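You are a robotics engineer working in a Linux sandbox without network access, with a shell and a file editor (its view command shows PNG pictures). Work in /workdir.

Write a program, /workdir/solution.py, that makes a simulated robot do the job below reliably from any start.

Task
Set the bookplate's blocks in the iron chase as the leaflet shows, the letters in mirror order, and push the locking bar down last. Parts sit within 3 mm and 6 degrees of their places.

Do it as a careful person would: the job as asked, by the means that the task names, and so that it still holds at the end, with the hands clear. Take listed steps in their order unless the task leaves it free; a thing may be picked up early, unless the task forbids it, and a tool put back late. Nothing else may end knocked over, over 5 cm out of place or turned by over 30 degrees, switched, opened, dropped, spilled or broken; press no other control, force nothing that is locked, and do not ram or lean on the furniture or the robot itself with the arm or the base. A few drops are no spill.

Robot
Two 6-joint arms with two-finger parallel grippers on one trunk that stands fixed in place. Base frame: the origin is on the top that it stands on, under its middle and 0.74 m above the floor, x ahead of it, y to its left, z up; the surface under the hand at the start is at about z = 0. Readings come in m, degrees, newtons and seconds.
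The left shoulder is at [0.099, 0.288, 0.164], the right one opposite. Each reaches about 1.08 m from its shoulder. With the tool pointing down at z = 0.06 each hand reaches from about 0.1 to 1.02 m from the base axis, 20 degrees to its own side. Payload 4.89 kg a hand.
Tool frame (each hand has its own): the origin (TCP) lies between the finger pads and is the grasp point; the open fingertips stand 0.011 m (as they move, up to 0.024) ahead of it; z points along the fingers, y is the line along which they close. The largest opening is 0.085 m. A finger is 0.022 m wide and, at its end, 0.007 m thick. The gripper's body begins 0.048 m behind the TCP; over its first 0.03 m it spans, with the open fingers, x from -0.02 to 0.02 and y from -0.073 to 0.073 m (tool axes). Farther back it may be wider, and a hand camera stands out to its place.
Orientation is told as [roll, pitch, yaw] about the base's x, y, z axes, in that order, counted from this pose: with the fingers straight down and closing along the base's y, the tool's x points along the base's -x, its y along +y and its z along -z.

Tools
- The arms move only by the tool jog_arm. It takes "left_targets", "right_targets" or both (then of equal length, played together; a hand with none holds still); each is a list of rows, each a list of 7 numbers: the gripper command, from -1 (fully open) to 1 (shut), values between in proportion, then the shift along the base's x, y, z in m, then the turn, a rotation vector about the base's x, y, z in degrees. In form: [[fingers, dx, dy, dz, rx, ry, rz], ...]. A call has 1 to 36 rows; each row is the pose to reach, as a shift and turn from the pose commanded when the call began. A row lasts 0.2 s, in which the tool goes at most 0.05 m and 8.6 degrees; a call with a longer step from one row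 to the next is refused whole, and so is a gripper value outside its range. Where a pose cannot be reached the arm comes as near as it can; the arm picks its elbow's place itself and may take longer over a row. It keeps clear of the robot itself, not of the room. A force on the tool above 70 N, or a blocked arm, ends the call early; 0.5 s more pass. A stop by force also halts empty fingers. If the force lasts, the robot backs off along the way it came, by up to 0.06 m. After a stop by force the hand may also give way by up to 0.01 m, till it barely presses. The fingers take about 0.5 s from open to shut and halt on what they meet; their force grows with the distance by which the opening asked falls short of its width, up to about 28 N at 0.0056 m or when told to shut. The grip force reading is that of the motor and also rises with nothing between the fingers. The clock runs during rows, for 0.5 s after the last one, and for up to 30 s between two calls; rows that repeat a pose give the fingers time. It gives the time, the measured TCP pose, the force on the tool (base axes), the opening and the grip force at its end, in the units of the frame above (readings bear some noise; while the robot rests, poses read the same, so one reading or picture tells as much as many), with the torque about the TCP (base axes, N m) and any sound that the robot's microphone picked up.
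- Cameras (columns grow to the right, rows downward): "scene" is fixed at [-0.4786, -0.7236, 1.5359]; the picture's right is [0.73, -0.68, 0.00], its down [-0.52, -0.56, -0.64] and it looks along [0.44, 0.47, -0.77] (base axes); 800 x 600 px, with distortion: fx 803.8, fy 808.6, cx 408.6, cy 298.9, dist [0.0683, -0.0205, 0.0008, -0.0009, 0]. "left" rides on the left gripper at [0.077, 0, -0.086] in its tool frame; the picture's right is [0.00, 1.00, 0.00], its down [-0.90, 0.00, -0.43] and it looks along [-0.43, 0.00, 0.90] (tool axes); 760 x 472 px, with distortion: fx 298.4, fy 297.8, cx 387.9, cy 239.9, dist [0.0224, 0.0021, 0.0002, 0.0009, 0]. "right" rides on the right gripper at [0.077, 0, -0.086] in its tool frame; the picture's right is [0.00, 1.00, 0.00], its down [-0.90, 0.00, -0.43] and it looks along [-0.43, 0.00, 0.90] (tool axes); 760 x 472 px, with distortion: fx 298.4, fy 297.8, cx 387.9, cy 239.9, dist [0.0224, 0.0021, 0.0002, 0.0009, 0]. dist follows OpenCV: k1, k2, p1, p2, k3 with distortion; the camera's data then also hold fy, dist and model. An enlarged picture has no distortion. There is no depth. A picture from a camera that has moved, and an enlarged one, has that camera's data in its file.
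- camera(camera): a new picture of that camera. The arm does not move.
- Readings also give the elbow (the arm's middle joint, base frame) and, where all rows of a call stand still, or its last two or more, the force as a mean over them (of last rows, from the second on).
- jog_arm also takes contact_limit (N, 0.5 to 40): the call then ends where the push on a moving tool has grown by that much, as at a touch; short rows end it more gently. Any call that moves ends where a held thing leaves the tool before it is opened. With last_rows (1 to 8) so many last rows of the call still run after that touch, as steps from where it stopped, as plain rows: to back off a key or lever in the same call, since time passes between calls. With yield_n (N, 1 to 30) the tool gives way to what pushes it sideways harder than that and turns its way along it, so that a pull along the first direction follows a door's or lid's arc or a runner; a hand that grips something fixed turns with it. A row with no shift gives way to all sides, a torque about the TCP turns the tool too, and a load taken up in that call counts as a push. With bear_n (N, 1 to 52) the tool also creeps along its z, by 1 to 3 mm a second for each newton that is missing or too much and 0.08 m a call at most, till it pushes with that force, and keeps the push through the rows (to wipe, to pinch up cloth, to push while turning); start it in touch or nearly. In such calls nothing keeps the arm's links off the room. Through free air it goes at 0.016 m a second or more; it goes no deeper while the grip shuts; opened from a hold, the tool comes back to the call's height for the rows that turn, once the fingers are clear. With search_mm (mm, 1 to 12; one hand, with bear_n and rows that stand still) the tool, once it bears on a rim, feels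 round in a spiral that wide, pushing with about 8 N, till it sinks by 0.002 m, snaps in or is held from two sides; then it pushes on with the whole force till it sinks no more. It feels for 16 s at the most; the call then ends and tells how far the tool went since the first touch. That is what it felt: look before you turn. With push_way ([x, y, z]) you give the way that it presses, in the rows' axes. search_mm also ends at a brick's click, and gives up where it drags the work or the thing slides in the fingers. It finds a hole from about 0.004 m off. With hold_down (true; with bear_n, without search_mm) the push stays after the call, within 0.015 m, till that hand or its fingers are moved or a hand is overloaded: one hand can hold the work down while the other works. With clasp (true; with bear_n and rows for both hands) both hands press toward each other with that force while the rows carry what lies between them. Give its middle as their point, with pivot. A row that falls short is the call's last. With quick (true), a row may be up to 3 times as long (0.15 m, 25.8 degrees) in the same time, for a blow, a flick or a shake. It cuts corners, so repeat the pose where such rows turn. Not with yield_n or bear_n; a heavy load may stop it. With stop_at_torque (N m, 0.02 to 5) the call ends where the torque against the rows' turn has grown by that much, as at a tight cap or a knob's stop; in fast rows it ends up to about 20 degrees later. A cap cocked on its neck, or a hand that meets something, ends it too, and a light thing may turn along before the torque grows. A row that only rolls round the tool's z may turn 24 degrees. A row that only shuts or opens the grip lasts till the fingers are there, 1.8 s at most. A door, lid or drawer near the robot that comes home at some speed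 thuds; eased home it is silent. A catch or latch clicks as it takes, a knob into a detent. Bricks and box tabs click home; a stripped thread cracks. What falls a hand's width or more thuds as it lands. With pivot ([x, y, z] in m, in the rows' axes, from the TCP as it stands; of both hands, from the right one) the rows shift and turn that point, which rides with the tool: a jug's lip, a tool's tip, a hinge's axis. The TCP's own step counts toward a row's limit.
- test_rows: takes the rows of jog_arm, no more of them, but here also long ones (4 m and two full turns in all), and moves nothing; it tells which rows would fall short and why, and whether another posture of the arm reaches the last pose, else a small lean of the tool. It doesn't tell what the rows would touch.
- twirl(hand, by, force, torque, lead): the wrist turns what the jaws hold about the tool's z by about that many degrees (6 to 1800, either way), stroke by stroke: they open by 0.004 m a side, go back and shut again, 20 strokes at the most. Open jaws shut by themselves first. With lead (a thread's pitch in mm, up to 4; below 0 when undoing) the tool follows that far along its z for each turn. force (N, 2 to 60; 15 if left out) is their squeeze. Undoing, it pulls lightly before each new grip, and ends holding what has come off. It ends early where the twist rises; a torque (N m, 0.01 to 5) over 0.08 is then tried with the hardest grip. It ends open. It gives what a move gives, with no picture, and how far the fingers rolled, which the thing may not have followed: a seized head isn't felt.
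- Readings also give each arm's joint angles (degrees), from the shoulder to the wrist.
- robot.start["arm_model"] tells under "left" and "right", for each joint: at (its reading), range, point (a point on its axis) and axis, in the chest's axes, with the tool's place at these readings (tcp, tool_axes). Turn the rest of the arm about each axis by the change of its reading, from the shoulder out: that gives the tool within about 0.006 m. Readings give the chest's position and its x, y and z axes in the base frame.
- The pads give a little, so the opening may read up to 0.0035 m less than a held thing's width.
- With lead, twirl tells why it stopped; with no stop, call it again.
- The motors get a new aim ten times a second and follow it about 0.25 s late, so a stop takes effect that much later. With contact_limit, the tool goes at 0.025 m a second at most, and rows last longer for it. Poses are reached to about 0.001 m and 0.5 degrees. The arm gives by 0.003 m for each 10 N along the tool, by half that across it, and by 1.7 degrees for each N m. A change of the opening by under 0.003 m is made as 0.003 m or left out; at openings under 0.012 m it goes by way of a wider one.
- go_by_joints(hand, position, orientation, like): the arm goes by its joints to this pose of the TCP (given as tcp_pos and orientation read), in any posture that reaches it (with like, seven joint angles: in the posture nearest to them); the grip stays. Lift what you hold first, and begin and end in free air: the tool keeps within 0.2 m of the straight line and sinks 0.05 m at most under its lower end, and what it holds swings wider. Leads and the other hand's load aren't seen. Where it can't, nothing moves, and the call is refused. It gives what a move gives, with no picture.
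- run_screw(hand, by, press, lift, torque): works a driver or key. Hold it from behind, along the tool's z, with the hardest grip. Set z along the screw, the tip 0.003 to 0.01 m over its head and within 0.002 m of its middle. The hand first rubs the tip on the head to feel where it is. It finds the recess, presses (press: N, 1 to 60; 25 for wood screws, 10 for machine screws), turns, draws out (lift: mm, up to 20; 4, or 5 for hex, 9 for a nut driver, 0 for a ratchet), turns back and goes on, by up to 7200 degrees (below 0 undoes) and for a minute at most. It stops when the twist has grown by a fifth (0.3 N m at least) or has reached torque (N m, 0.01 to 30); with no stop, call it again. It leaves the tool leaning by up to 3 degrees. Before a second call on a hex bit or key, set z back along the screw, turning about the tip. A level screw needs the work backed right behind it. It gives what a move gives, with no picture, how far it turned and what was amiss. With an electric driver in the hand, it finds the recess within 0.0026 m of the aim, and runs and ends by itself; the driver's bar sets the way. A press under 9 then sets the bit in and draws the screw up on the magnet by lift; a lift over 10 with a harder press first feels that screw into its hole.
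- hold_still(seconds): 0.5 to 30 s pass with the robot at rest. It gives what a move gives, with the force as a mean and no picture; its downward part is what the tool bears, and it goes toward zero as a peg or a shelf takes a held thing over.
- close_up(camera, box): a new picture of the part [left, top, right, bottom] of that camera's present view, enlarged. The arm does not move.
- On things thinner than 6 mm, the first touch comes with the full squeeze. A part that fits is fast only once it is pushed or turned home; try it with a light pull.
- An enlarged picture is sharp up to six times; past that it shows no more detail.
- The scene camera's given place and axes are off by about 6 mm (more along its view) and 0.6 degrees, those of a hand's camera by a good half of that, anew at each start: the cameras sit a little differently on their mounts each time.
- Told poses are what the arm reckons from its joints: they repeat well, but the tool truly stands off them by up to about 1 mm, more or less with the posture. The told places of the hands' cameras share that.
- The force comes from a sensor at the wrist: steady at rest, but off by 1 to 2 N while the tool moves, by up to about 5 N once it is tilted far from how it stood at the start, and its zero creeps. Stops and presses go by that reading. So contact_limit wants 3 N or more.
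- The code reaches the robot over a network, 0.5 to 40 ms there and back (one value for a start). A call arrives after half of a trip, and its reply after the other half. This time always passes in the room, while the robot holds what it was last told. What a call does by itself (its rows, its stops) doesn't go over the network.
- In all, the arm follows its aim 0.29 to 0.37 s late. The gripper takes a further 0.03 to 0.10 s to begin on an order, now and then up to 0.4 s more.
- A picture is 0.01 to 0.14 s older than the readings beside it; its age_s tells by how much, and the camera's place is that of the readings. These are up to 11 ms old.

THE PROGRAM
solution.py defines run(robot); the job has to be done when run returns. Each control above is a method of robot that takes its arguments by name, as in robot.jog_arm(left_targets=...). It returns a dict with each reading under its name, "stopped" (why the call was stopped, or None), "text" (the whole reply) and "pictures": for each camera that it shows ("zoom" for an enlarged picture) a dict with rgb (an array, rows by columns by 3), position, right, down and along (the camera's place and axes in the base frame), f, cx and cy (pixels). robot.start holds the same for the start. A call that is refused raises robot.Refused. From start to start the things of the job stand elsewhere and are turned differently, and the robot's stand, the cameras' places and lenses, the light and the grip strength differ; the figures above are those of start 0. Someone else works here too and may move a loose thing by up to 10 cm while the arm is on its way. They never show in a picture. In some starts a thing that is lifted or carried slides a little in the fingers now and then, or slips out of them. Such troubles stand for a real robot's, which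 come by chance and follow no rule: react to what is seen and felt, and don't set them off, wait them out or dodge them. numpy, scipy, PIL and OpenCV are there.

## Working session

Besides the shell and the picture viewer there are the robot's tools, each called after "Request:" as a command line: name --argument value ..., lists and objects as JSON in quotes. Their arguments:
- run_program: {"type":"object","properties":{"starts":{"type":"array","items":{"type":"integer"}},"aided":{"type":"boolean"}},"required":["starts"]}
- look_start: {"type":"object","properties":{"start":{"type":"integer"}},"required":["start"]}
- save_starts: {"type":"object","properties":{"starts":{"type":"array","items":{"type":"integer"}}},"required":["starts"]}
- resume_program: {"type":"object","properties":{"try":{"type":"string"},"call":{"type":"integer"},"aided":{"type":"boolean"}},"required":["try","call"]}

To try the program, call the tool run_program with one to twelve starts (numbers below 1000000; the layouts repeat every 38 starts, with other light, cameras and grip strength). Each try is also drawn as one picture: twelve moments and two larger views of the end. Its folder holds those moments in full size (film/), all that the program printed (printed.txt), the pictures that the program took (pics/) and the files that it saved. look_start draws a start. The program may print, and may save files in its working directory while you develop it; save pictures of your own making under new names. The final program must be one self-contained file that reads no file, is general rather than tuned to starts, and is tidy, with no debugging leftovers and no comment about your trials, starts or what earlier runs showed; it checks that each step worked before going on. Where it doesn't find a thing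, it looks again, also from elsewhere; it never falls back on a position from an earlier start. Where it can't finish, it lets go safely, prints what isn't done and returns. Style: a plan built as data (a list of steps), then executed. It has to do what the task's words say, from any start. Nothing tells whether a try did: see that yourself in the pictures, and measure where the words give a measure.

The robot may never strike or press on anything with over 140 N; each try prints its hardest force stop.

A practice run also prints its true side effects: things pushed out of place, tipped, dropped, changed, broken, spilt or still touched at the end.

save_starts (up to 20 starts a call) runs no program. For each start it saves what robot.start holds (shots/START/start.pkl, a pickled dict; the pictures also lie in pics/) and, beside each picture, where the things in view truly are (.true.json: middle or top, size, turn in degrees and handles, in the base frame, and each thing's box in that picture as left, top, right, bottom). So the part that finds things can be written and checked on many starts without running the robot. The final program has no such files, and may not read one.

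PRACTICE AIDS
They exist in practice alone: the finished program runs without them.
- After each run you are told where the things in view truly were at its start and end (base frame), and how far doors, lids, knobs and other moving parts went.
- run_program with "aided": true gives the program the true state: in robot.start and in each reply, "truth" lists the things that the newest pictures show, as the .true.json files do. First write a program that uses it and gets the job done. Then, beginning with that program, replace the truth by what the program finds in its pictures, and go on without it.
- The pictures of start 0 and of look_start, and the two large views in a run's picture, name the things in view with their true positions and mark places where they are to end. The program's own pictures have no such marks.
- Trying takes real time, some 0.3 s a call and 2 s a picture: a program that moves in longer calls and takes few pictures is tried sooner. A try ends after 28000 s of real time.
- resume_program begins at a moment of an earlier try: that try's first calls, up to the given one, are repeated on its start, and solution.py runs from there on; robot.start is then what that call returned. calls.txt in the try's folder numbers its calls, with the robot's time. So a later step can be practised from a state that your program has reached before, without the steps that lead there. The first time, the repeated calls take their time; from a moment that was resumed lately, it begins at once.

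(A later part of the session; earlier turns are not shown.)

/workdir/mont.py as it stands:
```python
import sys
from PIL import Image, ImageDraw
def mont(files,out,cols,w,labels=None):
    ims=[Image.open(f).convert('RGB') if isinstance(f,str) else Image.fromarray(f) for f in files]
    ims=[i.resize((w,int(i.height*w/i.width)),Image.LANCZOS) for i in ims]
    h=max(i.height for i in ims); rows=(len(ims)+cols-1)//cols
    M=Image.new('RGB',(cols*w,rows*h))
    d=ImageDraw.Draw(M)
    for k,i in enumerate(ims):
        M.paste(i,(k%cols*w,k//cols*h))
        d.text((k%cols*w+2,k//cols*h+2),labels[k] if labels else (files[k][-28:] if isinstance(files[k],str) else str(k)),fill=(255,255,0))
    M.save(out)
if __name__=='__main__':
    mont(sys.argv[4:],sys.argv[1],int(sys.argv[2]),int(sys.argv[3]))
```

```bash
cd /workdir; grep -v "test:" runs/014_start10/printed.txt | cut -c1-190 | head -230
```

```text
  57   95 seen X [431.5 367.9  18.8] yaw 124.9 tilt 0.0 flat 1 like 0.86 fit 0.54 score 1059 [('X', 0, 1000)] 2
  63  102 seen E [432.7 237.8  19.2] yaw 47.1 tilt 0.0 flat 1 like 0.84 fit 0.60 score 869 [('B', 0, 647)] 2
  69  109 seen B [382.5 181.7  18.6] yaw -53.6 tilt 0.0 flat 1 like 0.90 fit 0.60 score 932 [('R', 0, 694)] 2
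  75  117 seen S [297.3 172.4  16.5] yaw 158.5 tilt 21.8 flat 0 like 0.82 fit 0.44 score 682 [('S', 22, 594)] 2
  81  124 seen R [311.6 231.   19.3] yaw -155.0 tilt 0.0 flat 1 like 0.85 fit 0.67 score 1009 [('B', 0, 776)] 2
  87  133 seen I [151.4 371.6  11. ] yaw 118.2 tilt 1.1 flat 0 like 0.87 fit 0.70 score 606 [('L', 1, 295)] 2
  93  140 seen L [248.7 318.   18.7] yaw -108.0 tilt 0.0 flat 1 like 0.84 fit 0.64 score 834 [('I', 0, 555)] 2
  99  147 seen space [165.2 256.3  10. ] yaw 48.5 tilt 0.0 flat 1 like 0.57 fit 0.53 score 456 [('space', 93, 261)] 2
 105  155 seen I [455.5 316.3  15.4] yaw 90.4 tilt 20.0 flat 0 like 0.86 fit 0.59 score 682 [('L', 20, 436)] 2
 115  180 seen bar [ 179.4 -280.9   13.6] yaw 40.5 tilt 5.4 flat 0 like 0.97 fit 0.84 score 4800 [('bar', 90, 3243)] 2
 121  184 seen fern [ 346.9 -250.7   19.5] yaw 57.3 tilt 0.0 flat 1 like 0.63 fit 0.70 score 2616 [('fern', 180, 2222)] 2
 127  190 seen flower [ 453.  -168.3   18.5] yaw 154.8 tilt 0.0 flat 1 like 0.91 fit 0.69 score 3270 [('flower', 0, 2827)] 2
 133  196 seen flower [ 363.9 -132.3   18.3] yaw -2.0 tilt 0.0 flat 1 like 0.92 fit 0.81 score 3401 [('flower', 0, 2884)] 2
 139  202 seen strip [ 280.  -201.6   15. ] yaw 87.9 tilt 0.0 flat 1 like 0.86 fit 0.90 score 3016 [('strip', 3, -1158)] 2
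 145  207 seen flower [ 452.9 -168.2   18.4] yaw 154.8 tilt 0.0 flat 1 like 0.91 fit 0.66 score 3249 [('flower', 0, 2815)] 2
 150  218 gripped flower gap 51.9 of 52.0 off [ 0.5 -0.3 -0.6] [ 0.1  0.6 -0.3]
 156  224 chase [ 2.5 -0.1 -0.4] 0.4 fit 0.84
 157  224 in hand flower [-0.2 -0.6 -1.5] [0.4 0.4 0.3] fit 0.62 gap 51.9
 160  231    reply: stopped in row 6 (right hand): the force on the tool changed by as much as was asked; the commanded pose now lies on the row's line, as far along as the tool got | time: 
 160  231   bump [1. 0. 0.] True [-2.  -2.8  1.8] [ 0.6  2.  -0.3]
 162  234    reply: stopped in row 8 (right hand): the force on the tool changed by as much as was asked; the commanded pose now lies on the row's line, as far along as the tool got | time: 
 162  234   bump [0. 1. 0.] True [-2.1 -0.5  1.3] [ 0.3  1.9 -0.4]
 164  236    reply: stopped in row 7 (right hand): the force on the tool changed by as much as was asked; the commanded pose now lies on the row's line, as far along as the tool got | time: 
 164  236   bump [ 0.  0. -1.] True [-2.  -0.6 -0.6] [0.4 1.  0. ]
 172  243 chase [-1.7  0.2  0.9] -0.08 fit 0.86
 172  243   proof flower [0.  0.1 0.9] [ 0.4 -0.3 -0.1] fit 0.67 like 0.90
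 178  248 seen fern [ 346.6 -250.6   19.2] yaw 57.4 tilt 0.0 flat 1 like 0.64 fit 0.66 score 2636 [('fern', 180, 2127)] 2
 184  262 gripped fern gap 51.9 of 52.0 off [-0.3 -0.8 -0.5] [ 0.1  0.4 -0.9]
 191  272 chase [-0.2 -0.1 -0.3] -0.11 fit 0.91
 192  272 in hand fern [ 1.4 -0.7 -1.6] [0.2 0.1 0.2] fit 0.57 gap 51.9
 195  279    reply: stopped in row 8 (right hand): the force on the tool changed by as much as was asked; the commanded pose now lies on the row's line, as far along as the tool got | time: 
 195  279   bump [ 1. -0.  0.] True [ 0.1 -2.5  2. ] [ 0.5  1.2 -1. ]
 197  282    reply: stopped in row 8 (right hand): the force on the tool changed by as much as was asked; the commanded pose now lies on the row's line, as far along as the tool got | time: 
 197  282   bump [-0.  1.  0.] True [-0.  -0.7  1.5] [ 0.6  1.3 -0.6]
 199  284    reply: stopped in row 6 (right hand): the force on the tool changed by as much as was asked; the commanded pose now lies on the row's line, as far along as the tool got | time: 
 199  284   bump [ 0.  0. -1.] True [-0.1 -0.6  0.3] [0.4 0.6 0.5]
 207  291 chase [0.2 0.3 0.9] 0.05 fit 0.93
 207  291   proof fern [-0.2 -0.   0.8] [ 0.5  0.4 -0.2] fit 0.78 like 0.52
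 213  295 seen flower [ 363.6 -132.5   18.9] yaw -1.9 tilt 0.0 flat 1 like 0.91 fit 0.67 score 3262 [('flower', 0, 2807)] 2
 218  305 gripped flower gap 51.9 of 52.0 off [ 0.3  0.2 -0.2] [0.8 0.1 0.1]
 224  311 chase [-0.1 -0.2 -0.2] -0.04 fit 0.82
 225  311 in hand flower [ 0.9 -0.6 -0.7] [ 0.3 -0.3 -0. ] fit 0.57 gap 51.9
 228  317    reply: stopped in row 10 (right hand): the force on the tool changed by as much as was asked; the commanded pose now lies on the row's line, as far along as the tool got | time:
 228  317   bump [ 1. -0.  0.] True [ 0.4 -2.5 14.1] [ 0.4  1.9 -0.7]
 231  324    reply: stopped in row 8 (right hand): the force on the tool changed by as much as was asked; the commanded pose now lies on the row's line, as far along as the tool got | time: 
 231  324   bump [-0.  1.  0.] True [ 0.1 -0.4  1.5] [-0.8  0.3 -0.9]
 233  326    reply: stopped in row 6 (right hand): the force on the tool changed by as much as was asked; the commanded pose now lies on the row's line, as far along as the tool got | time: 
 233  326   bump [ 0.  0. -1.] True [ 0.1 -0.3  0.4] [ 0.  -0.1  0.2]
 241  333 chase [0.1 0.5 1.1] -0.04 fit 0.88
 241  333   proof flower [ 0.2 -0.1  1.6] [ 1.1 -0.7 -0. ] fit 0.78 like 0.90
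 247  337 seen strip [ 279.9 -201.5   15.3] yaw 87.8 tilt 0.0 flat 1 like 0.83 fit 0.77 score 2869 [('bar', 86, -1264)] 2
 252  346 gripped strip gap 13.9 of 14.0 off [ 0.2 -0.1  0.2] [0.3 0.  0.4]
 258  352 chase [-0.2 -0.6  0.2] -0.01 fit 0.84
 259  352 in hand strip [-1.2 -0.2  0.1] [ 0.1 -1.3  0. ] fit 0.64 gap 13.9
 263  359    reply: stopped in row 12 (right hand): the force on the tool changed by as much as was asked; the commanded pose now lies on the row's line, as far along as the tool got | time:
 263  359   bump [1. 0. 0.] True [  0.8 -14.7  11.8] [ 0.5  1.2 -0.7]
 265  363   levelled None [  0.  -14.8   6. ] [ 0.   1.9 -0.4]
 267  367    reply: stopped in row 9 (right hand): the force on the tool changed by as much as was asked; the commanded pose now lies on the row's line, as far along as the tool got | time: 
 267  367   bump [ 0.  0. -1.] True [  0.1 -14.8   0.3] [0.2 0.2 1.1]
 274  383    reply: stopped in row 12 (right hand): the force on the tool changed by as much as was asked; the commanded pose now lies on the row's line, as far along as the tool got | time:
 274  383   pushed True [-0.2  0.9 -0.4] [-1.5 -0.3  0.3]
 282  389 chase [0.2 0.6 1. ] 0.06 fit 0.86
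 282  389   proof strip [-0.   0.5  0.1] [ 4.   0.1 -0. ] fit 0.51 like 0.68
 293  414 seen E [432.7 237.9  18.9] yaw 47.1 tilt 0.0 flat 1 like 0.85 fit 0.62 score 890 [('B', 3, 695)] 2
 298  424 gripped E gap 33.9 of 34.0 off [-0.1 -0.2 -0.9] [ 1.  -0.3  1.2]
 304  431 chase [-1.3 -0.1 -0.3] -0.46 fit 0.79
 305  431 in hand E [-1.6 -0.4 -0.4] [ 0.3 -0.7 -0.3] fit 0.78 gap 33.9
 308  437    reply: stopped in row 6 (left hand): the force on the tool changed by as much as was asked; the commanded pose now lies on the row's line, as far along as the tool got | time: 4
 308  437   bump [ 1. -0.  0.] True [-0.9 -1.9  1.9] [0.9 0.5 0.4]
 310  441    reply: stopped in row 10 (left hand): the force on the tool changed by as much as was asked; the commanded pose now lies on the row's line, as far along as the tool got | time: 
 310  441   bump [-0.  1.  0.] True [-0.8  1.   1.7] [-0.3  0.1  0.6]
 312  443    reply: stopped in row 4 (left hand): the force on the tool changed by as much as was asked; the commanded pose now lies on the row's line, as far along as the tool got | time: 4
 312  443   bump [ 0.  0. -1.] True [-0.9  1.   1.6] [ 0.1 -0.1  1. ]
 320  450 chase [0.5 0.3 0.5] 0.09 fit 0.94
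 320  450   proof E [-0.1  0.6  0.8] [-0.4 -0.3 -0.3] fit 0.72 like 0.70
 326  454 seen X [431.9 368.1  18.5] yaw 125.1 tilt 0.0 flat 1 like 0.87 fit 0.51 score 1065 [('X', 0, 1015)] 2
 332  469 gripped X gap 33.9 of 34.0 off [-0.   0.1 -0.8] [ 0.  -1.1  3.5]
 339  479 chase [-0.4 -0.3 -0.2] 0.11 fit 0.90
 340  479 in hand X [-1.2 -0.2 -1. ] [ 0.2 -0.3 -0.1] fit 0.76 gap 33.9
 343  486    reply: stopped in row 9 (left hand): the force on the tool changed by as much as was asked; the commanded pose now lies on the row's line, as far along as the tool got | time: 4
 343  486   bump [1. 0. 0.] True [-0.2 -2.8  2.4] [1.1 0.8 1.1]
 345  490    reply: stopped in row 11 (left hand): the force on the tool changed by as much as was asked; the commanded pose now lies on the row's line, as far along as the tool got | time: 
 345  490   bump [0. 1. 0.] True [-0.   0.6  2. ] [-0.2  0.5  0.2]
 347  493    reply: stopped in row 7 (left hand): the force on the tool changed by as much as was asked; the commanded pose now lies on the row's line, as far along as the tool got | time: 4
 347  493   bump [ 0.  0. -1.] True [-0.3  0.9  0.4] [0.  0.1 0.6]
 355  499 chase [0.4 0.4 0.7] -0.06 fit 0.90
 355  499   proof X [0.2 0.5 1. ] [ 0.1 -0.5  0. ] fit 0.62 like 0.76
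 361  504 seen space [165.2 256.2  10. ] yaw 48.9 tilt 0.0 flat 1 like 0.58 fit 0.61 score 464 [('space', 90, 280)] 2
 370  535 gripped space gap 33.9 of 34.0 off [-0.6 -0.3 -0.4] [ 0.7 -0.1  0.3]
 374  539 chase [ 1.9 -0.8 -0.1] 0.38 fit 0.86
 375  539 in hand space [ 0.9 -0.5 -1.6] [-0.   1.8 -0.1] fit 0.97 gap 33.9
 378  545    reply: stopped in row 6 (right hand): the force on the tool changed by as much as was asked; the commanded pose now lies on the row's line, as far along as the tool got | time: 
 378  545   bump [1. 0. 0.] True [-1.2 -2.8  1.8] [ 1.   2.2 -0.6]
 380  549    reply: stopped in row 11 (right hand): the force on the tool changed by as much as was asked; the commanded pose now lies on the row's line, as far along as the tool got | time:
 380  549   bump [0. 1. 0.] True [-1.3  0.5  1.3] [ 0.5  0.7 -0.6]
 382  552    reply: stopped in row 8 (right hand): the force on the tool changed by as much as was asked; the commanded pose now lies on the row's line, as far along as the tool got | time: 
 382  552   bump [ 0.  0. -1.] True [-1.3  0.5 -1. ] [0.5 0.2 1.1]
 390  558 chase [-1.1  0.7  0.7] -0.05 fit 0.94
 390  558   proof space [1.3 0.7 0.1] [ 0.1 -3.8 -0.1] fit 0.44 like 0.92
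 400  582 seen L [248.3 318.1  18.5] yaw -107.8 tilt 0.0 flat 1 like 0.83 fit 0.59 score 816 [('I', 0, 543)] 2
 409  614 gripped L gap 33.9 of 34.0 off [0.2 0.1 0.2] [ 1.1  0.4 -0.3]
 414  619 chase [-0.3 -0.5  0. ] -0.09 fit 0.77
 415  619 in hand L [ 0.5 -0.9 -0.6] [-0.  -1.5  0.2] fit 0.78 gap 33.9
 418  627    reply: stopped in row 13 (right hand): the force on the tool changed by as much as was asked; the commanded pose now lies on the row's line, as far along as the tool got | time:
 418  627   bump [ 1. -0.  0.] True [ 1.1 -2.2  1.7] [ 0.6  1.5 -0.5]
 420  630    reply: stopped in row 7 (right hand): the force on the tool changed by as much as was asked; the commanded pose now lies on the row's line, as far along as the tool got | time: 
 420  630   bump [-0.  1.  0.] True [ 0.9 -0.2  1.8] [-0.1  0.3 -0.8]
 422  632    reply: stopped in row 7 (right hand): the force on the tool changed by as much as was asked; the commanded pose now lies on the row's line, as far along as the tool got | time: 
 422  632   bump [ 0.  0. -1.] True [ 0.6 -0.2  0. ] [0.6 0.4 0.3]
 430  639 chase [-0.1  0.6  0.8] 0.12 fit 0.88
 430  639   proof L [0.6 0.4 0.7] [ 0.7 -0.6 -0.4] fit 0.65 like 0.72
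 440  664 seen I [151.8 371.9  10.3] yaw 118.4 tilt 0.0 flat 1 like 0.84 fit 0.64 score 579 [('L', 1, 296)] 2
Trying again: the I block can't be gripped where it lies
 463  706 seen I [455.4 316.1  15.9] yaw 90.5 tilt 20.0 flat 0 like 0.85 fit 0.63 score 680 [('L', 25, 420)] 2
 468  716 gripped I gap 33.9 of 34.0 off [ 0.3  0.5 -0.2] [0.6 0.6 3.6]
 474  723 chase [-0.4  0.  -0.6] -0.4 fit 0.92
 475  723 in hand I [ 0.2  0.2 -2. ] [-0.3 -1.7 -0.1] fit 0.86 gap 33.9
 478  730    reply: stopped in row 13 (left hand): the force on the tool changed by as much as was asked; the commanded pose now lies on the row's line, as far along as the tool got | time: 
 478  730   bump [1. 0. 0.] True [ 1.6 -2.9  2.1] [0.2 1.4 1.3]
 480  734    reply: stopped in row 11 (left hand): the force on the tool changed by as much as was asked; the commanded pose now lies on the row's line, as far along as the tool got | time: 
 480  734   bump [0. 1. 0.] True [1.7 0.4 1.8] [-0.7  1.4  0.5]
 482  737    reply: stopped in row 9 (left hand): the force on the tool changed by as much as was asked; the commanded pose now lies on the row's line, as far along as the tool got | time: 7
 482  737   bump [ 0.  0. -1.] True [ 1.3  0.4 -0.8] [0.1 0.6 1. ]
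 490  743 chase [-0.1 -0.2  0.7] 0.03 fit 0.92
 490  743   proof I [1.2 0.6 1.2] [-0.3 -2.4  0.4] fit 0.53 like 0.79
 496  747 seen B [382.5 181.6  19. ] yaw -53.3 tilt 0.0 flat 1 like 0.88 fit 0.56 score 901 [('E', 0, 673)] 2
 501  759 gripped B gap 33.9 of 34.0 off [ 0.4 -0.1 -0.5] [0.5 0.6 0.8]
 506  763 chase [-1.3 -0.6 -0.2] 0.12 fit 0.86
 507  763 in hand B [-1.1 -0.7 -1.1] [-0.3  0.2 -0.2] fit 0.73 gap 33.9
 510  771    reply: stopped in row 12 (left hand): the force on the tool changed by as much as was asked; the commanded pose now lies on the row's line, as far along as the tool got | time: 
 510  771   bump [1. 0. 0.] True [ 1.5 -2.3  1.5] [0.7 2.2 1.1]
 512  774    reply: stopped in row 9 (left hand): the force on the tool changed by as much as was asked; the commanded pose now lies on the row's line, as far along as the tool got | time: 7
 512  774   bump [0. 1. 0.] True [1.5 0.6 1.7] [-0.8  1.   0.5]
 514  777    reply: stopped in row 5 (left hand): the force on the tool changed by as much as was asked; the commanded pose now lies on the row's line, as far along as the tool got | time: 7
 514  777   bump [ 0.  0. -1.] True [1.1 0.3 0.6] [0.1 0.8 0.7]
 522  783 chase [1.4 0.8 0.7] -0.11 fit 0.93
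 522  783   proof B [1.3 0.3 1.1] [-0.1 -2.2 -0.3] fit 0.70 like 0.84
 528  787 seen R [311.8 231.   18.5] yaw -155.0 tilt 0.0 flat 1 like 0.86 fit 0.67 score 1025 [('B', 0, 793)] 2
 533  798 gripped R gap 33.9 of 34.0 off [ 0.2 -0.3 -0.3] [0.7 0.3 1.5]
 539  804 chase [ 0.4 -0.2 -0.5] -0.0 fit 0.92
 540  804 in hand R [ 0.9  0.6 -0.4] [-0.4 -0.4 -0.2] fit 0.81 gap 33.9
 543  812    reply: stopped in row 13 (left hand): the force on the tool changed by as much as was asked; the commanded pose now lies on the row's line, as far along as the tool got | time: 
 543  812   bump [ 1. -0.  0.] True [ 2.4 -1.5  1.8] [-0.1  1.6  1. ]
 545  816    reply: stopped in row 10 (left hand): the force on the tool changed by as much as was asked; the commanded pose now lies on the row's line, as far along as the tool got | time: 
 545  816   bump [-0.  1.  0.] True [2.2 1.  1.5] [-0.7  0.9  0.8]
 547  818    reply: stopped in row 6 (left hand): the force on the tool changed by as much as was asked; the commanded pose now lies on the row's line, as far along as the tool got | time: 8
 547  818   bump [ 0.  0. -1.] True [1.9 1.  0.3] [-0.1  0.7  1.1]
 555  825 chase [-0.6  0.1  0.7] -0.02 fit 0.90
 555  825   proof R [1.5 0.4 1.1] [ 0.1 -1.  -0.1] fit 0.63 like 0.79
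 561  832 seen I [151.3 371.6  10.8] yaw 118.1 tilt 0.0 flat 1 like 0.86 fit 0.66 score 596 [('L', 0, 292)] 2
Trying again: the I block can't be gripped where it lies
 584  874 seen I [151.5 371.6  10.6] yaw 118.4 tilt 0.0 flat 1 like 0.87 fit 0.74 score 611 [('L', 0, 299)] 2
Trying again: the I block can't be gripped where it lies
 607  917 seen I [151.8 371.9  10.4] yaw 118.8 tilt 0.0 flat 1 like 0.82 fit 0.61 score 559 [('L', 0, 291)] 2
Trying again: the I block can't be gripped where it lies
 630  960 seen I [151.4 371.7  10.4] yaw 118.3 tilt 0.0 flat 1 like 0.87 fit 0.73 score 612 [('L', 0, 297)] 2
Trying again: the I block can't be gripped where it lies
 653 1003 seen I [151.7 371.9  10.4] yaw 118.6 tilt 0.0 flat 1 like 0.84 fit 0.67 score 583 [('L', 0, 285)] 2
Trying again: the I block can't be gripped where it lies
 676 1046 seen I [151.7 371.8  10.1] yaw 118.3 tilt 0.0 flat 1 like 0.84 fit 0.66 score 582 [('L', 1, 304)] 2
Trying again: the I block can't be gripped where it lies
 699 1088 seen I [151.7 371.8   9.8] yaw 118.2 tilt 0.0 flat 1 like 0.84 fit 0.61 score 576 [('L', 1, 293)] 2
Trying again: the I block can't be gripped where it lies
 722 1132 seen I [151.5 371.7  10.6] yaw 118.3 tilt 0.0 flat 1 like 0.86 fit 0.67 score 594 [('L', 1, 304)] 2
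Trying again: the I block can't be gripped where it lies
 745 1175 seen I [151.6 371.5  10.7] yaw 118.5 tilt 0.0 flat 1 like 0.85 fit 0.64 score 584 [('L', 0, 285)] 2
Trying again: the I block can't be gripped where it lies
 768 1217 seen I [151.8 371.9  10.1] yaw 118.4 tilt 0.0 flat 1 like 0.82 fit 0.61 score 566 [('L', 1, 296)] 2
Trying again: the I block can't be gripped where it lies
Not done: the I block could not be set
 784 1248 END cpu 109 wall 1431
                                                                                                                                                                                              
```

View /workdir/runs/014_start10/film.png

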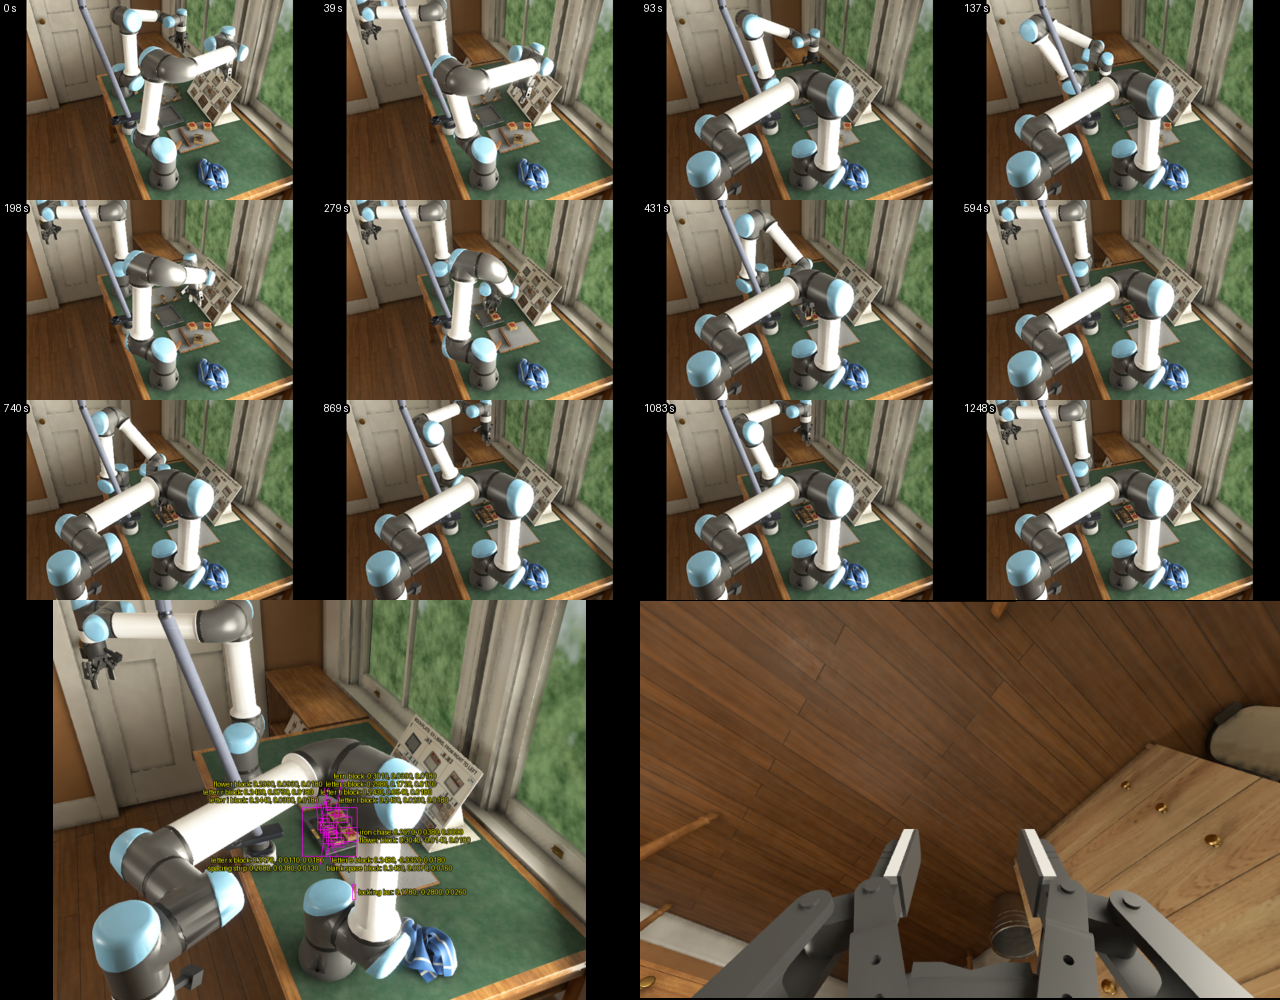

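```bash
cd /workdir && grep -v "test:\|reply: stopped in row\|  bump" runs/014_start0/printed.txt | cut -c1-170 | head -75; echo ----; grep -v "test:\|reply: stopped in row\|  bump\| chase " runs/014_start1/printed.txt | cut -c1-150 | head -110
```

```text
  64  108 seen B [468.8 223.3  10.1] yaw -123.4 tilt 90.0 flat 1 like 0.86 fit 0.33 score 942 [('S', 90, 890)] 4
  70  114 seen X [400.5 208.2  18.3] yaw 17.6 tilt 0.0 flat 1 like 0.79 fit 0.62 score 1001 [('X', 0, 913)] 2
  76  122 seen R [432.5 368.5  18.8] yaw -114.8 tilt 0.0 flat 1 like 0.86 fit 0.70 score 1018 [('B', 0, 775)] 2
  88  139 seen B [270.3 152.1  10.1] yaw -22.7 tilt 90.0 flat 1 like 0.92 fit 0.35 score 1038 [('E', 90, 1037)] 4
  94  145 seen space [154.1 250.   10.1] yaw 152.3 tilt 0.0 flat 1 like 0.57 fit 0.68 score 441 [('space', 90, 271)] 2
 100  152 seen L [206.2 290.4  18.3] yaw 169.2 tilt 0.0 flat 1 like 0.78 fit 0.69 score 747 [('I', 17, 549)] 2
 106  160 seen I [243.3 341.5  18.3] yaw 120.7 tilt 0.0 flat 1 like 0.74 fit 0.77 score 537 [('L', 0, 297)] 2
 112  167 seen I [409.4 272.5  18.8] yaw 102.1 tilt 0.0 flat 1 like 0.75 fit 0.68 score 567 [('L', 0, 300)] 2
 118  174 seen S [326.3 253.4  18.4] yaw 34.7 tilt 0.0 flat 1 like 0.77 fit 0.64 score 706 [('S', 0, 583)] 2
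 128  200 seen fern [ 425.7 -202.2   18.6] yaw -84.0 tilt 0.0 flat 1 like 0.72 fit 0.78 score 3071 [('fern', 0, 1964)] 2
 134  206 seen bar [ 145.  -205.5   11.5] yaw 17.1 tilt 3.3 flat 0 like 0.89 fit 0.86 score 4172 [('bar', 90, 2676)] 2
 140  213 seen flower [ 416.7 -112.3   18.6] yaw 78.1 tilt 0.0 flat 1 like 0.84 fit 0.70 score 3015 [('flower', 0, 2628)] 2
 146  219 seen flower [ 428.  -313.2   16. ] yaw -67.4 tilt 10.6 flat 0 like 0.84 fit 0.77 score 3022 [('flower', 14, 2571)] 2
 152  225 seen strip [ 272.5 -227.    14.8] yaw 83.0 tilt 0.0 flat 1 like 0.63 fit 0.89 score 2218 [('strip', 3, -1657)] 2
 158  230 seen flower [ 416.6 -112.4   18.4] yaw 78.2 tilt 0.0 flat 1 like 0.83 fit 0.78 score 3059 [('flower', 0, 2623)] 2
 163  242 gripped flower gap 52.0 of 52.0 off [-0.   0.2  0.4] [-0.1 -0.4  0.7]
 167  245 chase [-0.8  0.7 -0.8] -0.1 fit 0.79
 168  245 in hand flower [-0.   0.3 -0.6] [-0.1 -0.3 -0.1] fit 0.53 gap 52.0
 183  265 chase [ 0.3 -1.   0.5] 0.14 fit 0.94
 183  265   proof flower [-0.1  0.   0.6] [ 0.  -1.  -0.3] fit 0.73 like 0.81
 189  270 seen fern [ 426.2 -202.4   18.7] yaw -83.9 tilt 0.0 flat 1 like 0.69 fit 0.72 score 2873 [('fern', 0, 1803)] 2
 194  278 gripped fern gap 52.0 of 52.0 off [ 0.6  0.3 -0.9] [-0.5  0.3  0.5]
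 200  284 chase [-0.8  0.7 -0.4] -0.1 fit 0.94
 201  284 in hand fern [ 0.7 -0.  -1.7] [-0.4 -1.5 -0.1] fit 0.50 gap 52.0
 216  303 chase [ 0.9 -0.6  0.2] 0.02 fit 0.96
 216  303   proof fern [-0.4 -0.2  0.1] [-0.1 -0.2  0.5] fit 0.82 like 0.68
 222  308 seen flower [ 428.4 -313.3   16.7] yaw -67.4 tilt 10.8 flat 0 like 0.83 fit 0.70 score 2981 [('flower', 14, 2613)] 2
 227  316 gripped flower gap 52.0 of 52.0 off [ 0.  -0.3 -0. ] [-0.3 -0.7  0.7]
 233  324 chase [-1.3  0.2 -0.2] -0.1 fit 0.86
 234  324 in hand flower [ 0.2  0.2 -1.8] [-0.6 -0.1 -0.2] fit 0.65 gap 52.0
 250  346 chase [ 1.3 -0.1  0.5] 0.13 fit 0.96
 250  346   proof flower [0.1 0.2 0.5] [ 0.6 -0.4 -0.1] fit 0.80 like 0.86
 256  351 seen strip [ 272.6 -227.3   14.8] yaw 83.0 tilt 0.0 flat 1 like 0.57 fit 0.91 score 2097 [('strip', 3, -1484)] 2
 261  361 gripped strip gap 13.9 of 14.0 off [-0.   0.3  0.2] [-0.6  0.3  0.9]
 267  367 chase [-0.6  0.3 -0.7] -0.07 fit 0.88
 268  367 in hand strip [-5.  -0.3 -1.9] [ 0.1  1.4 -0.4] fit 0.86 gap 13.9
 274  377   levelled None [ -2.1 -15.2   6.4] [-0.6  0.7  1. ]
 275  378   blocked [ -2.6 -15.1   5.5] [-0.6  1.1  0.5]
Trying again: something is in the way of the strip block
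 279  385 put down strip [140. -80.   7.] True [ 0.2  0.  -0. ]
 287  393 seen strip [141.1 -84.    7.4] yaw 103.8 tilt 0.0 flat 1 like 0.56 fit 0.92 score 2073 [('bar', 97, -978)] 2
 292  403 gripped strip gap 13.9 of 14.0 off [-0.  -0.7 -0.6] [-0.2 -0.3  1.3]
 296  406 chase [ 0.2  0.2 -0.7] 0.02 fit 0.87
 297  406 in hand strip [ 0.7  0.3 -1.4] [-0.1 -2.2 -0.6] fit 0.43 gap 13.9
 302  416   levelled None [  3.6 -15.3   6.9] [ 0.  -1.3  0.8]
 311  436   pushed True [0.4 0.6 0.2] [-0.9 -0.5  0.9]
 319  442 chase [ 0.4 -0.2  0.3] 0.03 fit 0.92
 319  442   proof strip [-0.2  0.5 -0.6] [ 2.6  7.1 -0.2] fit 0.26 like -0.03
 337  481 seen B [468.9 223.6  10. ] yaw -124.3 tilt 90.0 flat 1 like 0.85 fit 0.35 score 943 [('L', 90, 922)] 4
Trying again: the B block can't be gripped where it lies
 350  508 seen B [270.5 152.6  10.6] yaw -124.6 tilt 90.0 flat 1 like 0.91 fit 0.52 score 1057 [('E', 90, 1035)] 4
Trying again: the B block can't be gripped where it lies
 364  529 seen L [468.7 223.6  11.8] yaw -6.5 tilt 93.5 flat 0 like 0.91 fit 0.68 score 1019 [('E', 90, 987)] 4
Trying again: the L block can't be gripped where it lies
 378  566 seen R [270.3 151.8  10.2] yaw -96.1 tilt 91.9 flat 0 like 0.90 fit 0.53 score 1073 [('E', 94, 1050)] 4
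Trying again: the R block can't be gripped where it lies
 391  585 seen L [468.9 223.6   9.5] yaw -125.1 tilt 90.0 flat 1 like 0.91 fit 0.52 score 988 [('S', 95, 979)] 4
Trying again: the L block can't be gripped where it lies
 404  616 seen R [270.4 151.9  10.6] yaw 148.4 tilt 90.0 flat 1 like 0.88 fit 0.47 score 1034 [('B', 90, 1032)] 4
Trying again: the R block can't be gripped where it lies
 417  632 seen L [468.9 223.5   9.4] yaw 101.9 tilt 90.0 flat 1 like 0.90 fit 0.47 score 975 [('S', 95, 935)] 4
Trying again: the L block can't be gripped where it lies
 430  663 seen B [270.5 151.7  10.6] yaw -67.4 tilt 90.0 flat 1 like 0.92 fit 0.42 score 1050 [('R', 90, 1042)] 4
Trying again: the B block can't be gripped where it lies
 443  680 seen E [469.  223.7  10.4] yaw -0.8 tilt 94.7 flat 0 like 0.90 fit 0.60 score 1027 [('L', 90, 946)] 4
Trying again: the E block can't be gripped where it lies
 456  711 seen L [468.6 223.5   9.8] yaw -70.9 tilt 90.0 flat 1 like 0.88 fit 0.56 score 975 [('L', 90, 971)] 4
Trying again: the L block can't be gripped where it lies
Not done: the E block could not be set
 460  740 END cpu 192 wall 925
                                                                                                                                                                          
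----
  63  100 seen bar [579.4 633.1   7. ] yaw -0.6 tilt 0.0 flat 1 like 0.90 fit 0.10 score 3532 [('bar', 90, 2968)] 4
  75  116 seen S [442.8 300.6   8.4] yaw 140.1 tilt 90.0 flat 1 like 0.90 fit 0.55 score 972 [('S', 90, 963)] 4
  81  123 seen R [287.   88.2  18.8] yaw -165.9 tilt 0.0 flat 1 like 0.86 fit 0.69 score 1023 [('B', 0, 792)] 2
  93  141 seen I [463.6 194.9   6.5] yaw 72.7 tilt 90.0 flat 1 like 0.90 fit 0.48 score 893 [('S', 96, 852)] 4
  99  148 seen X [360.3 275.3  18.6] yaw -179.4 tilt 0.0 flat 1 like 0.86 fit 0.61 score 1047 [('X', 0, 1005)] 2
 111  167 seen I [264.8 298.6   6.3] yaw -46.7 tilt 90.0 flat 1 like 0.91 fit 0.46 score 883 [('L', 90, 736)] 4
 117  173 seen B [424.6 153.2  19.2] yaw -130.1 tilt 0.0 flat 1 like 0.85 fit 0.62 score 931 [('E', 0, 742)] 2
 123  183 seen L [144.7 271.1  10.8] yaw -153.3 tilt 0.0 flat 1 like 0.81 fit 0.74 score 813 [('I', 0, 532)] 2
 129  191 seen space [126.7 102.    9.8] yaw 154.4 tilt 0.0 flat 1 like 0.57 fit 0.60 score 454 [('space', 90, 232)] 2
 135  199 seen E [346.6 226.4  18.5] yaw 100.3 tilt 0.0 flat 1 like 0.82 fit 0.68 score 855 [('B', 0, 600)] 2
 145  225 seen bar [ 177.3 -294.8    7.2] yaw 90.2 tilt 0.0 flat 1 like 0.93 fit 0.92 score 4529 [('bar', 90, 2931)] 2
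 151  230 seen fern [ 346.5 -299.5   18.7] yaw -84.5 tilt 0.0 flat 1 like 0.73 fit 0.66 score 3015 [('fern', 180, 1320)] 2
 157  234 seen flower [ 392.4 -410.5   17.2] yaw 47.5 tilt 10.7 flat 0 like 0.91 fit 0.69 score 3243 [('flower', 9, 2724)] 2
 163  240 seen flower [ 366.5 -215.5   19.2] yaw 166.7 tilt 0.0 flat 1 like 0.91 fit 0.78 score 3315 [('flower', 6, 2767)] 2
 169  244 seen flower [ 392.7 -410.6   17.1] yaw 47.4 tilt 10.5 flat 0 like 0.90 fit 0.73 score 3246 [('flower', 16, 2683)] 2
 175  258 gripped flower gap 52.1 of 52.0 off [ 0.  -0.1 -0.4] [-0.2  0.3  0.2]
 182  264 in hand flower [ 0.2 -0.2 -0.1] [-0.1 -0.2  0.3] fit 0.54 gap 52.1
 197  284   proof flower [0.1 0.4 0.8] [ 0.6 -1.4 -0.1] fit 0.66 like 0.85
 203  288 seen fern [ 346.2 -299.9   19.1] yaw -84.5 tilt 0.0 flat 1 like 0.72 fit 0.73 score 2992 [('fern', 0, 1966)] 2
 208  296 gripped fern gap 52.1 of 52.0 off [-0.6 -0.1  0.3] [-0.4  0.   0.2]
 215  302 in hand fern [-1.   0.1  0.3] [-0.3  0.2  0.1] fit 0.57 gap 52.1
 230  321   proof fern [-0.1  0.3  1.6] [ 0.7 -0.2  0.1] fit 0.79 like 0.69
 236  325 seen flower [ 366.3 -215.9   19. ] yaw 166.6 tilt 0.0 flat 1 like 0.89 fit 0.81 score 3309 [('flower', 0, 2764)] 2
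 241  334 gripped flower gap 52.1 of 52.0 off [ 0.5 -0.1  0.3] [-0.2 -0.1  0.2]
 248  341 in hand flower [-0.8 -0.6  0.8] [-0.1  0.4  0.4] fit 0.55 gap 52.1
 264  362   proof flower [0.2 0.3 1.2] [ 0.9 -1.3 -0.2] fit 0.68 like 0.89
Trying again: stopped in row 5 (left hand): the arm was blocked (hand on something outside); the commanded pose is now the measured one
 311  437 seen bar [ 177.2 -294.9    7.4] yaw 90.1 tilt 0.0 flat 1 like 0.94 fit 0.86 score 4547 [('bar', 90, 3004)] 2
 317  442 seen strip [ 279.4 -299.5   15.2] yaw 88.4 tilt 0.0 flat 1 like 0.53 fit 0.91 score 1826 [('bar', 94, -967)] 2
 327  464 seen space [126.9 102.2  10.1] yaw 151.8 tilt 0.0 flat 1 like 0.57 fit 0.43 score 433 [('space', 73, 267)] 2
 337  487 seen strip [ 279.5 -299.4   14.9] yaw 88.5 tilt 0.0 flat 1 like 0.52 fit 0.93 score 1796 [('bar', 94, -1020)] 2
 347  519 gripped strip gap 14.0 of 14.0 off [ 0.3 -0.  -0.4] [-0.2 -1.  -0.3]
 354  524 in hand strip [ 2.  -0.2 -5. ] [ 0.  -1.9 -0.6] fit 0.62 gap 14.0
 360  535   levelled None [  1.7 -15.4   7.1] [0.3 0.9 1.4]
 361  536   blocked [  1.6 -15.3   6.7] [-0.1 -0.1  0.2]
Trying again: something is in the way of the strip block
 365  544 put down strip [140. -60.   7.] True [-0.4 -0.6 -2.4]
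 377  571 seen strip [140.2 -56.7   7.3] yaw 81.2 tilt 0.0 flat 1 like 0.47 fit 0.87 score 1739 [('bar', 97, -210)] 2
 382  581 gripped strip gap 14.0 of 14.0 off [-0.9 -0.1 -0.9] [ 0.4 -0.1  0.3]
 387  584 in hand strip [-0.3 -0.2 -2.7] [ 0.1 -0.   0.4] fit 0.59 gap 14.0
 393  593   levelled stopped in row 10 (right hand): the force on the tool changed by as much as was asked; the commanded pose now lies on the row's l
 402  614   pushed True [ 0.3  0.8 -0.5] [-1.   0.1  0.2]
 410  620   proof strip [-0.2  0.6  0.1] [-3.1  0.   0. ] fit 0.50 like 0.45
 421  645 seen E [346.5 226.5  19. ] yaw 100.4 tilt 0.0 flat 1 like 0.80 fit 0.66 score 835 [('L', 0, 605)] 2
 426  656 gripped E gap 34.0 of 34.0 off [-0.4 -0.1  0.1] [ 0.5 -0.5  0. ]
 433  665 in hand E [-1.8  0.3 -1.3] [ 0.3  0.1 -0.2] fit 0.77 gap 34.0
 448  685   proof E [-0.2  0.5  1.5] [ 0.2 -0.1 -0.1] fit 0.82 like 0.69
 454  690 seen X [360.5 275.   18.9] yaw -179.8 tilt 0.0 flat 1 like 0.85 fit 0.59 score 1032 [('X', 0, 975)] 2
 459  700 gripped X gap 34.3 of 34.0 off [ 0.2 -0.2 -0.7] [ 0.5 -1.1 -0.7]
 465  706 in hand X [ 0.2  0.9 -2.2] [-0.5 -1.  -0.9] fit 0.74 gap 34.0
 480  726   proof X [-0.1  0.3  1. ] [-0.1 -0.4 -0.3] fit 0.56 like 0.78
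 487  738 seen space [126.5 102.   10. ] yaw 152.2 tilt 0.0 flat 1 like 0.58 fit 0.47 score 443 [('space', 90, 237)] 2
 493  751 gripped space gap 34.0 of 34.0 off [-0.6  0.2  0.1] [ 0.3 -0.8 -0.8]
 498  755 in hand space [ 0.4  0.2 -0.4] [ 0.1  9.7 -0.2] fit 0.66 gap 34.0
 500  760   blocked [-2.8 -1.9  2. ] [ 0.8 -0.7 -0.7]
Trying again: something is in the way of the space block
 505  768 put down space [140. -60.  10.] True [-0.2 -0.4  0.7]
 517  796 seen space [139.5 -61.2   9.9] yaw 81.1 tilt 0.0 flat 1 like 0.59 fit 0.70 score 408 [('space', 90, 276)] 2
 522  806 gripped space gap 34.0 of 34.0 off [ 0.1  0.  -1.1] [-0.5  0.1  1.6]
 527  809 in hand space [-0.2 -0.5 -1.1] [-0.2  1.1 -0.1] fit 0.97 gap 34.0
 542  830   proof space [ 1.   0.6 -0.6] [ 3.  -0.   0.2] fit 0.43 like 0.62
 552  854 seen L [144.8 271.2  10.9] yaw -153.2 tilt 0.0 flat 1 like 0.82 fit 0.63 score 803 [('I', 0, 531)] 2
 561  887 gripped L gap 34.0 of 34.0 off [-0.1  0.  -0.4] [-0.7 -0.2  0.3]
 568  893 in hand L [ 0.9 -0.4 -0.2] [ 0.5 -0.8  0.7] fit 0.86 gap 34.0
 583  913   proof L [0.8 0.6 2.4] [ 0.3 -1.   0.2] fit 0.55 like 0.81
 600  945 seen I [463.2 195.3   7.7] yaw -38.2 tilt 99.0 flat 0 like 0.92 fit 0.46 score 908 [('S', 100, 848)] 4
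Trying again: the I block can't be gripped where it lies
 613  965 seen I [264.8 298.6   6.5] yaw -98.3 tilt 90.0 flat 1 like 0.91 fit 0.48 score 888 [('L', 90, 731)] 4
 614  965 restage I left lean 30 [0. 0. 1.] left 0
 618  977 gripped I gap 34.0 of 34.0 off [ 0.3 -0.8  0.1] [ 2.8 -1.4 -4.1]
 624  988 put down I [340. 320.  10.] True [0.3 0.1 1.8]
 632  995 seen I [340.8 320.4  11.6] yaw 144.1 tilt 0.5 flat 0 like 0.88 fit 0.88 score 590 [('L', 0, 253)] 2
 638 1009 gripped I gap 34.0 of 34.0 off [-0.4  0.6 -0.5] [ 1.2 -0.2  2.9]
 644 1015 in hand I [-0.5  0.7 -2.8] [-0.6 -0.7 -0.5] fit 0.86 gap 34.0
 659 1035   proof I [0.8 0.5 1.1] [-0.3  1.3  0.1] fit 0.57 like 0.78
 665 1039 seen B [424.2 153.1  18.9] yaw -130.1 tilt 0.0 flat 1 like 0.85 fit 0.60 score 938 [('E', 0, 738)] 2
 671 1054 gripped B gap 34.0 of 34.0 off [-0.2  0.4 -0.2] [1.  0.1 0.3]
 677 1058 in hand B [-1.4 -0.1  0. ] [-0.1  0.4  0.2] fit 0.71 gap 34.0
 692 1079   proof B [1.8 0.3 1.4] [-0.1 -2.2  0.1] fit 0.71 like 0.78
 698 1083 seen R [287.8  87.4  19.2] yaw -165.9 tilt 0.0 flat 1 like 0.84 fit 0.60 score 979 [('B', 0, 753)] 2
 703 1093 gripped R gap 34.0 of 34.0 off [-0.5 -0.  -0. ] [ 0.8  0.1 -0.1]
 708 1097 in hand R [ 0.2  0.4 -2.1] [0.2 1.5 0.1] fit 0.68 gap 34.0
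 722 1118   proof R [1.5 0.5 1.2] [ 0.3 -1.6 -0. ] fit 0.68 like 0.77
 734 1131 seen I [463.4 195.    6.4] yaw 39.5 tilt 90.0 flat 1 like 0.89 fit 0.46 score 871 [('S', 99, 815)] 4
Trying again: the I block can't be gripped where it lies
 747 1148 seen I [463.8 194.9   6.3] yaw -88.4 tilt 90.0 flat 1 like 0.90 fit 0.44 score 881 [('S', 90, 780)] 4
Trying again: the I block can't be gripped where it lies
 760 1168 seen I [463.8 194.9   6.3] yaw -64.1 tilt 90.0 flat 1 like 0.89 fit 0.42 score 871 [('S', 98, 846)] 4
Trying again: the I block can't be gripped where it lies
 773 1190 seen I [463.8 194.8   6.2] yaw 61.5 tilt 90.0 flat 1 like 0.90 fit 0.47 score 890 [('S', 100, 841)] 4
Trying again: the I block can't be gripped where it lies
 786 1212 seen I [463.9 195.    6.3] yaw 79.0 tilt 90.0 flat 1 like 0.89 fit 0.35 score 856 [('S', 101, 843)] 4
Trying again: the I block can't be gripped where it lies
 799 1234 seen I [464.  194.9   6.1] yaw -118.1 tilt 90.0 flat 1 like 0.89 fit 0.44 score 872 [('S', 99, 847)] 4
Trying again: the I block can't be gripped where it lies
 812 1256 seen I [463.7 195.    6.4] yaw -75.1 tilt 90.0 flat 1 like 0.90 fit 0.45 score 882 [('S', 99, 839)] 4
Trying again: the I block can't be gripped where it lies
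 825 1276 seen I [463.2 195.1   7.4] yaw -37.7 tilt 98.7 flat 0 like 0.93 fit 0.43 score 910 [('L', 90, 768)] 4
Trying again: the I block can't be gripped where it lies
 838 1297 seen I [463.2 195.3   7.5] yaw -38.5 tilt 98.4 flat 0 like 0.92 fit 0.40 score 898 [('S', 99, 840)] 4
Trying again: the I block can't be gripped where it lies
 851 1323 seen I [463.8 194.8   6.3] yaw 96.7 tilt 90.0 flat 1 like 0.90 fit 0.43 score 877 [('S', 90, 768)] 4
Trying again: the I block can't be gripped where it lies
Not done: the I block could not be set
 855 1343 END cpu 222 wall 1626
                                                                                                                                                      
```

```bash
cd /workdir && grep "test:" runs/014_start10/printed.txt | cut -c1-200 | head -16; grep -h "test:" runs/014_start{0,1}/printed.txt | cut -c1-200 | head -30; ls runs/014_start1 | head -30; head -5 runs/014_start1/calls.txt | cut -c1-300
```

```text
 445  683    test: right hand would fall short: row 35, 36 (row 35: the arm would meet the robot's body; short by 0.035 m and 5.0 degrees; no clear posture reaches the l
 446  683    test: right hand would fall short: row 35, 36 (row 35: the arm would meet the robot's body; short by 0.031 m and 3.0 degrees; no clear posture reaches the l
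 447  683    test: right hand would fall short: row 35, 36 (row 35: the arm would meet the robot's body; short by 0.034 m and 5.0 degrees; no clear posture reaches the l
 448  683    test: right hand would fall short: row 35, 36 (row 35: the arm would meet the robot's body; short by 0.03 m and 3.0 degrees; no clear posture reaches the la
 449  683    test: right hand would fall short: row 33, 34, 35, 36 (row 33: the arm would meet the other arm; short by 0.011 m and 2.0 degrees; no clear posture reaches 
 450  683    test: right hand would fall short: row 35, 36 (row 35: the arm would meet the robot's body; short by 0.026 m and 2.0 degrees; no clear posture reaches the l
 451  683    test: right hand would fall short: row 33, 34, 35, 36 (row 33: the arm would meet the other arm; short by 0.011 m and 2.0 degrees; no clear posture reaches 
 452  683    test: right hand would fall short: row 35, 36 (row 35: the arm would meet the robot's body; short by 0.026 m and 2.0 degrees; no clear posture reaches the l
 566  851    test: right hand would fall short: row 35, 36 (row 35: the arm would meet the robot's body; short by 0.024 m and 4.0 degrees; no clear posture reaches the l
 567  851    test: right hand would fall short: row 35, 36 (row 35: the arm would meet the robot's body; short by 0.024 m and 2.0 degrees; no clear posture reaches the l
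 568  851    test: right hand would fall short: row 35, 36 (row 35: the arm would meet the robot's body; short by 0.024 m and 4.0 degrees; no clear posture reaches the l
 569  851    test: right hand would fall short: row 35, 36 (row 35: the arm would meet the robot's body; short by 0.023 m and 2.0 degrees; no clear posture reaches the l
 570  851    test: right hand would fall short: row 33, 34, 35, 36 (row 33: the arm would meet the other arm; short by 0.006 m and 1.0 degrees; no clear posture reaches 
 571  851    test: right hand would fall short: row 35, 36 (row 35: the arm would meet the robot's body; short by 0.021 m and 2.0 degrees; no clear posture reaches the l
 572  851    test: right hand would fall short: row 34, 35, 36 (row 34: the arm would meet the other arm; short by 0.006 m and 1.0 degrees; no clear posture reaches the 
 573  851    test: right hand would fall short: row 35, 36 (row 35: the arm would meet the robot's body; short by 0.021 m and 2.0 degrees; no clear posture reaches the l
calls.txt
film
film.png
k182_hand_flower.jpg
k197_proof.jpg
k215_hand_fern.jpg
k230_proof.jpg
k248_hand_flower.jpg
k264_proof.jpg
k354_hand_strip.jpg
k387_hand_strip.jpg
k410_proof.jpg
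k433_hand_E.jpg
k448_proof.jpg
k465_hand_X.jpg
k480_proof.jpg
k498_hand_space.jpg
k527_hand_space.jpg
k542_proof.jpg
k568_hand_L.jpg
k583_proof.jpg
k644_hand_I.jpg
k659_proof.jpg
k677_hand_B.jpg
k692_proof.jpg
k708_hand_R.jpg
k722_proof.jpg
pics
printed.txt
solution.py
1 1.4 s jog_arm
2 2.6 s jog_arm
3 2.7 s test_rows
4 5.1 s jog_arm
5 12.3 s jog_arm
```

```bash
cd /workdir && awk '$1>=261 && $1<=320' runs/014_start0/printed.txt | grep -v "reply: stopped in row" | cut -c1-150; awk '$1>=347 && $1<=402' runs/014_start1/printed.txt | grep "bump\|level\|block" | grep -v "reply: stopped in row" | cut -c1-150; python3 mont.py tmp/m.png 3 520 runs/014_start0/k268* runs/014_start0/k297* runs/014_start0/k319* runs/014_start1/k354* runs/014_start1/k498* runs/014_start1/k722*
```

```text
 261  361 gripped strip gap 13.9 of 14.0 off [-0.   0.3  0.2] [-0.6  0.3  0.9]
 267  367 chase [-0.6  0.3 -0.7] -0.07 fit 0.88
 268  367 in hand strip [-5.  -0.3 -1.9] [ 0.1  1.4 -0.4] fit 0.86 gap 13.9
 272  373   bump [1. 0. 0.] True [ -2.2 -14.9  11.6] [-0.2  0.1  0.8]
 274  377   levelled None [ -2.1 -15.2   6.4] [-0.6  0.7  1. ]
 275  378   blocked [ -2.6 -15.1   5.5] [-0.6  1.1  0.5]
 279  385 put down strip [140. -80.   7.] True [ 0.2  0.  -0. ]
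 287  393 seen strip [141.1 -84.    7.4] yaw 103.8 tilt 0.0 flat 1 like 0.56 fit 0.92 score 2073 [('bar', 97, -978)] 2
 292  403 gripped strip gap 13.9 of 14.0 off [-0.  -0.7 -0.6] [-0.2 -0.3  1.3]
 296  406 chase [ 0.2  0.2 -0.7] 0.02 fit 0.87
 297  406 in hand strip [ 0.7  0.3 -1.4] [-0.1 -2.2 -0.6] fit 0.43 gap 13.9
 301  414   bump [ 1. -0.  0.] False [  3.  -15.3  11.9] [ 0.1 -0.4  0.7]
 302  416   levelled None [  3.6 -15.3   6.9] [ 0.  -1.3  0.8]
 304  420   bump [ 0.  0. -1.] True [  3.7 -14.6  -0.3] [-0.8 -0.3  1.7]
 311  436   pushed True [0.4 0.6 0.2] [-0.9 -0.5  0.9]
 319  442 chase [ 0.4 -0.2  0.3] 0.03 fit 0.92
 319  442   proof strip [-0.2  0.5 -0.6] [ 2.6  7.1 -0.2] fit 0.26 like -0.03
 358  532   bump [1. 0. 0.] True [  2.  -15.   11.8] [-0.5 -0.1  0.2]
 360  535   levelled None [  1.7 -15.4   7.1] [0.3 0.9 1.4]
 361  536   blocked [  1.6 -15.3   6.7] [-0.1 -0.1  0.2]
 391  590   bump [ 1. -0.  0.] True [ -3.3 -14.9  13.4] [0.1 1.  1. ]
 393  593   levelled stopped in row 10 (right hand): the force on the tool changed by as much as was asked; the commanded pose now lies on the row's l
 395  598   bump [ 0.  0. -1.] True [ -4.1 -15.1  -0.9] [0.  0.6 0.7]
```

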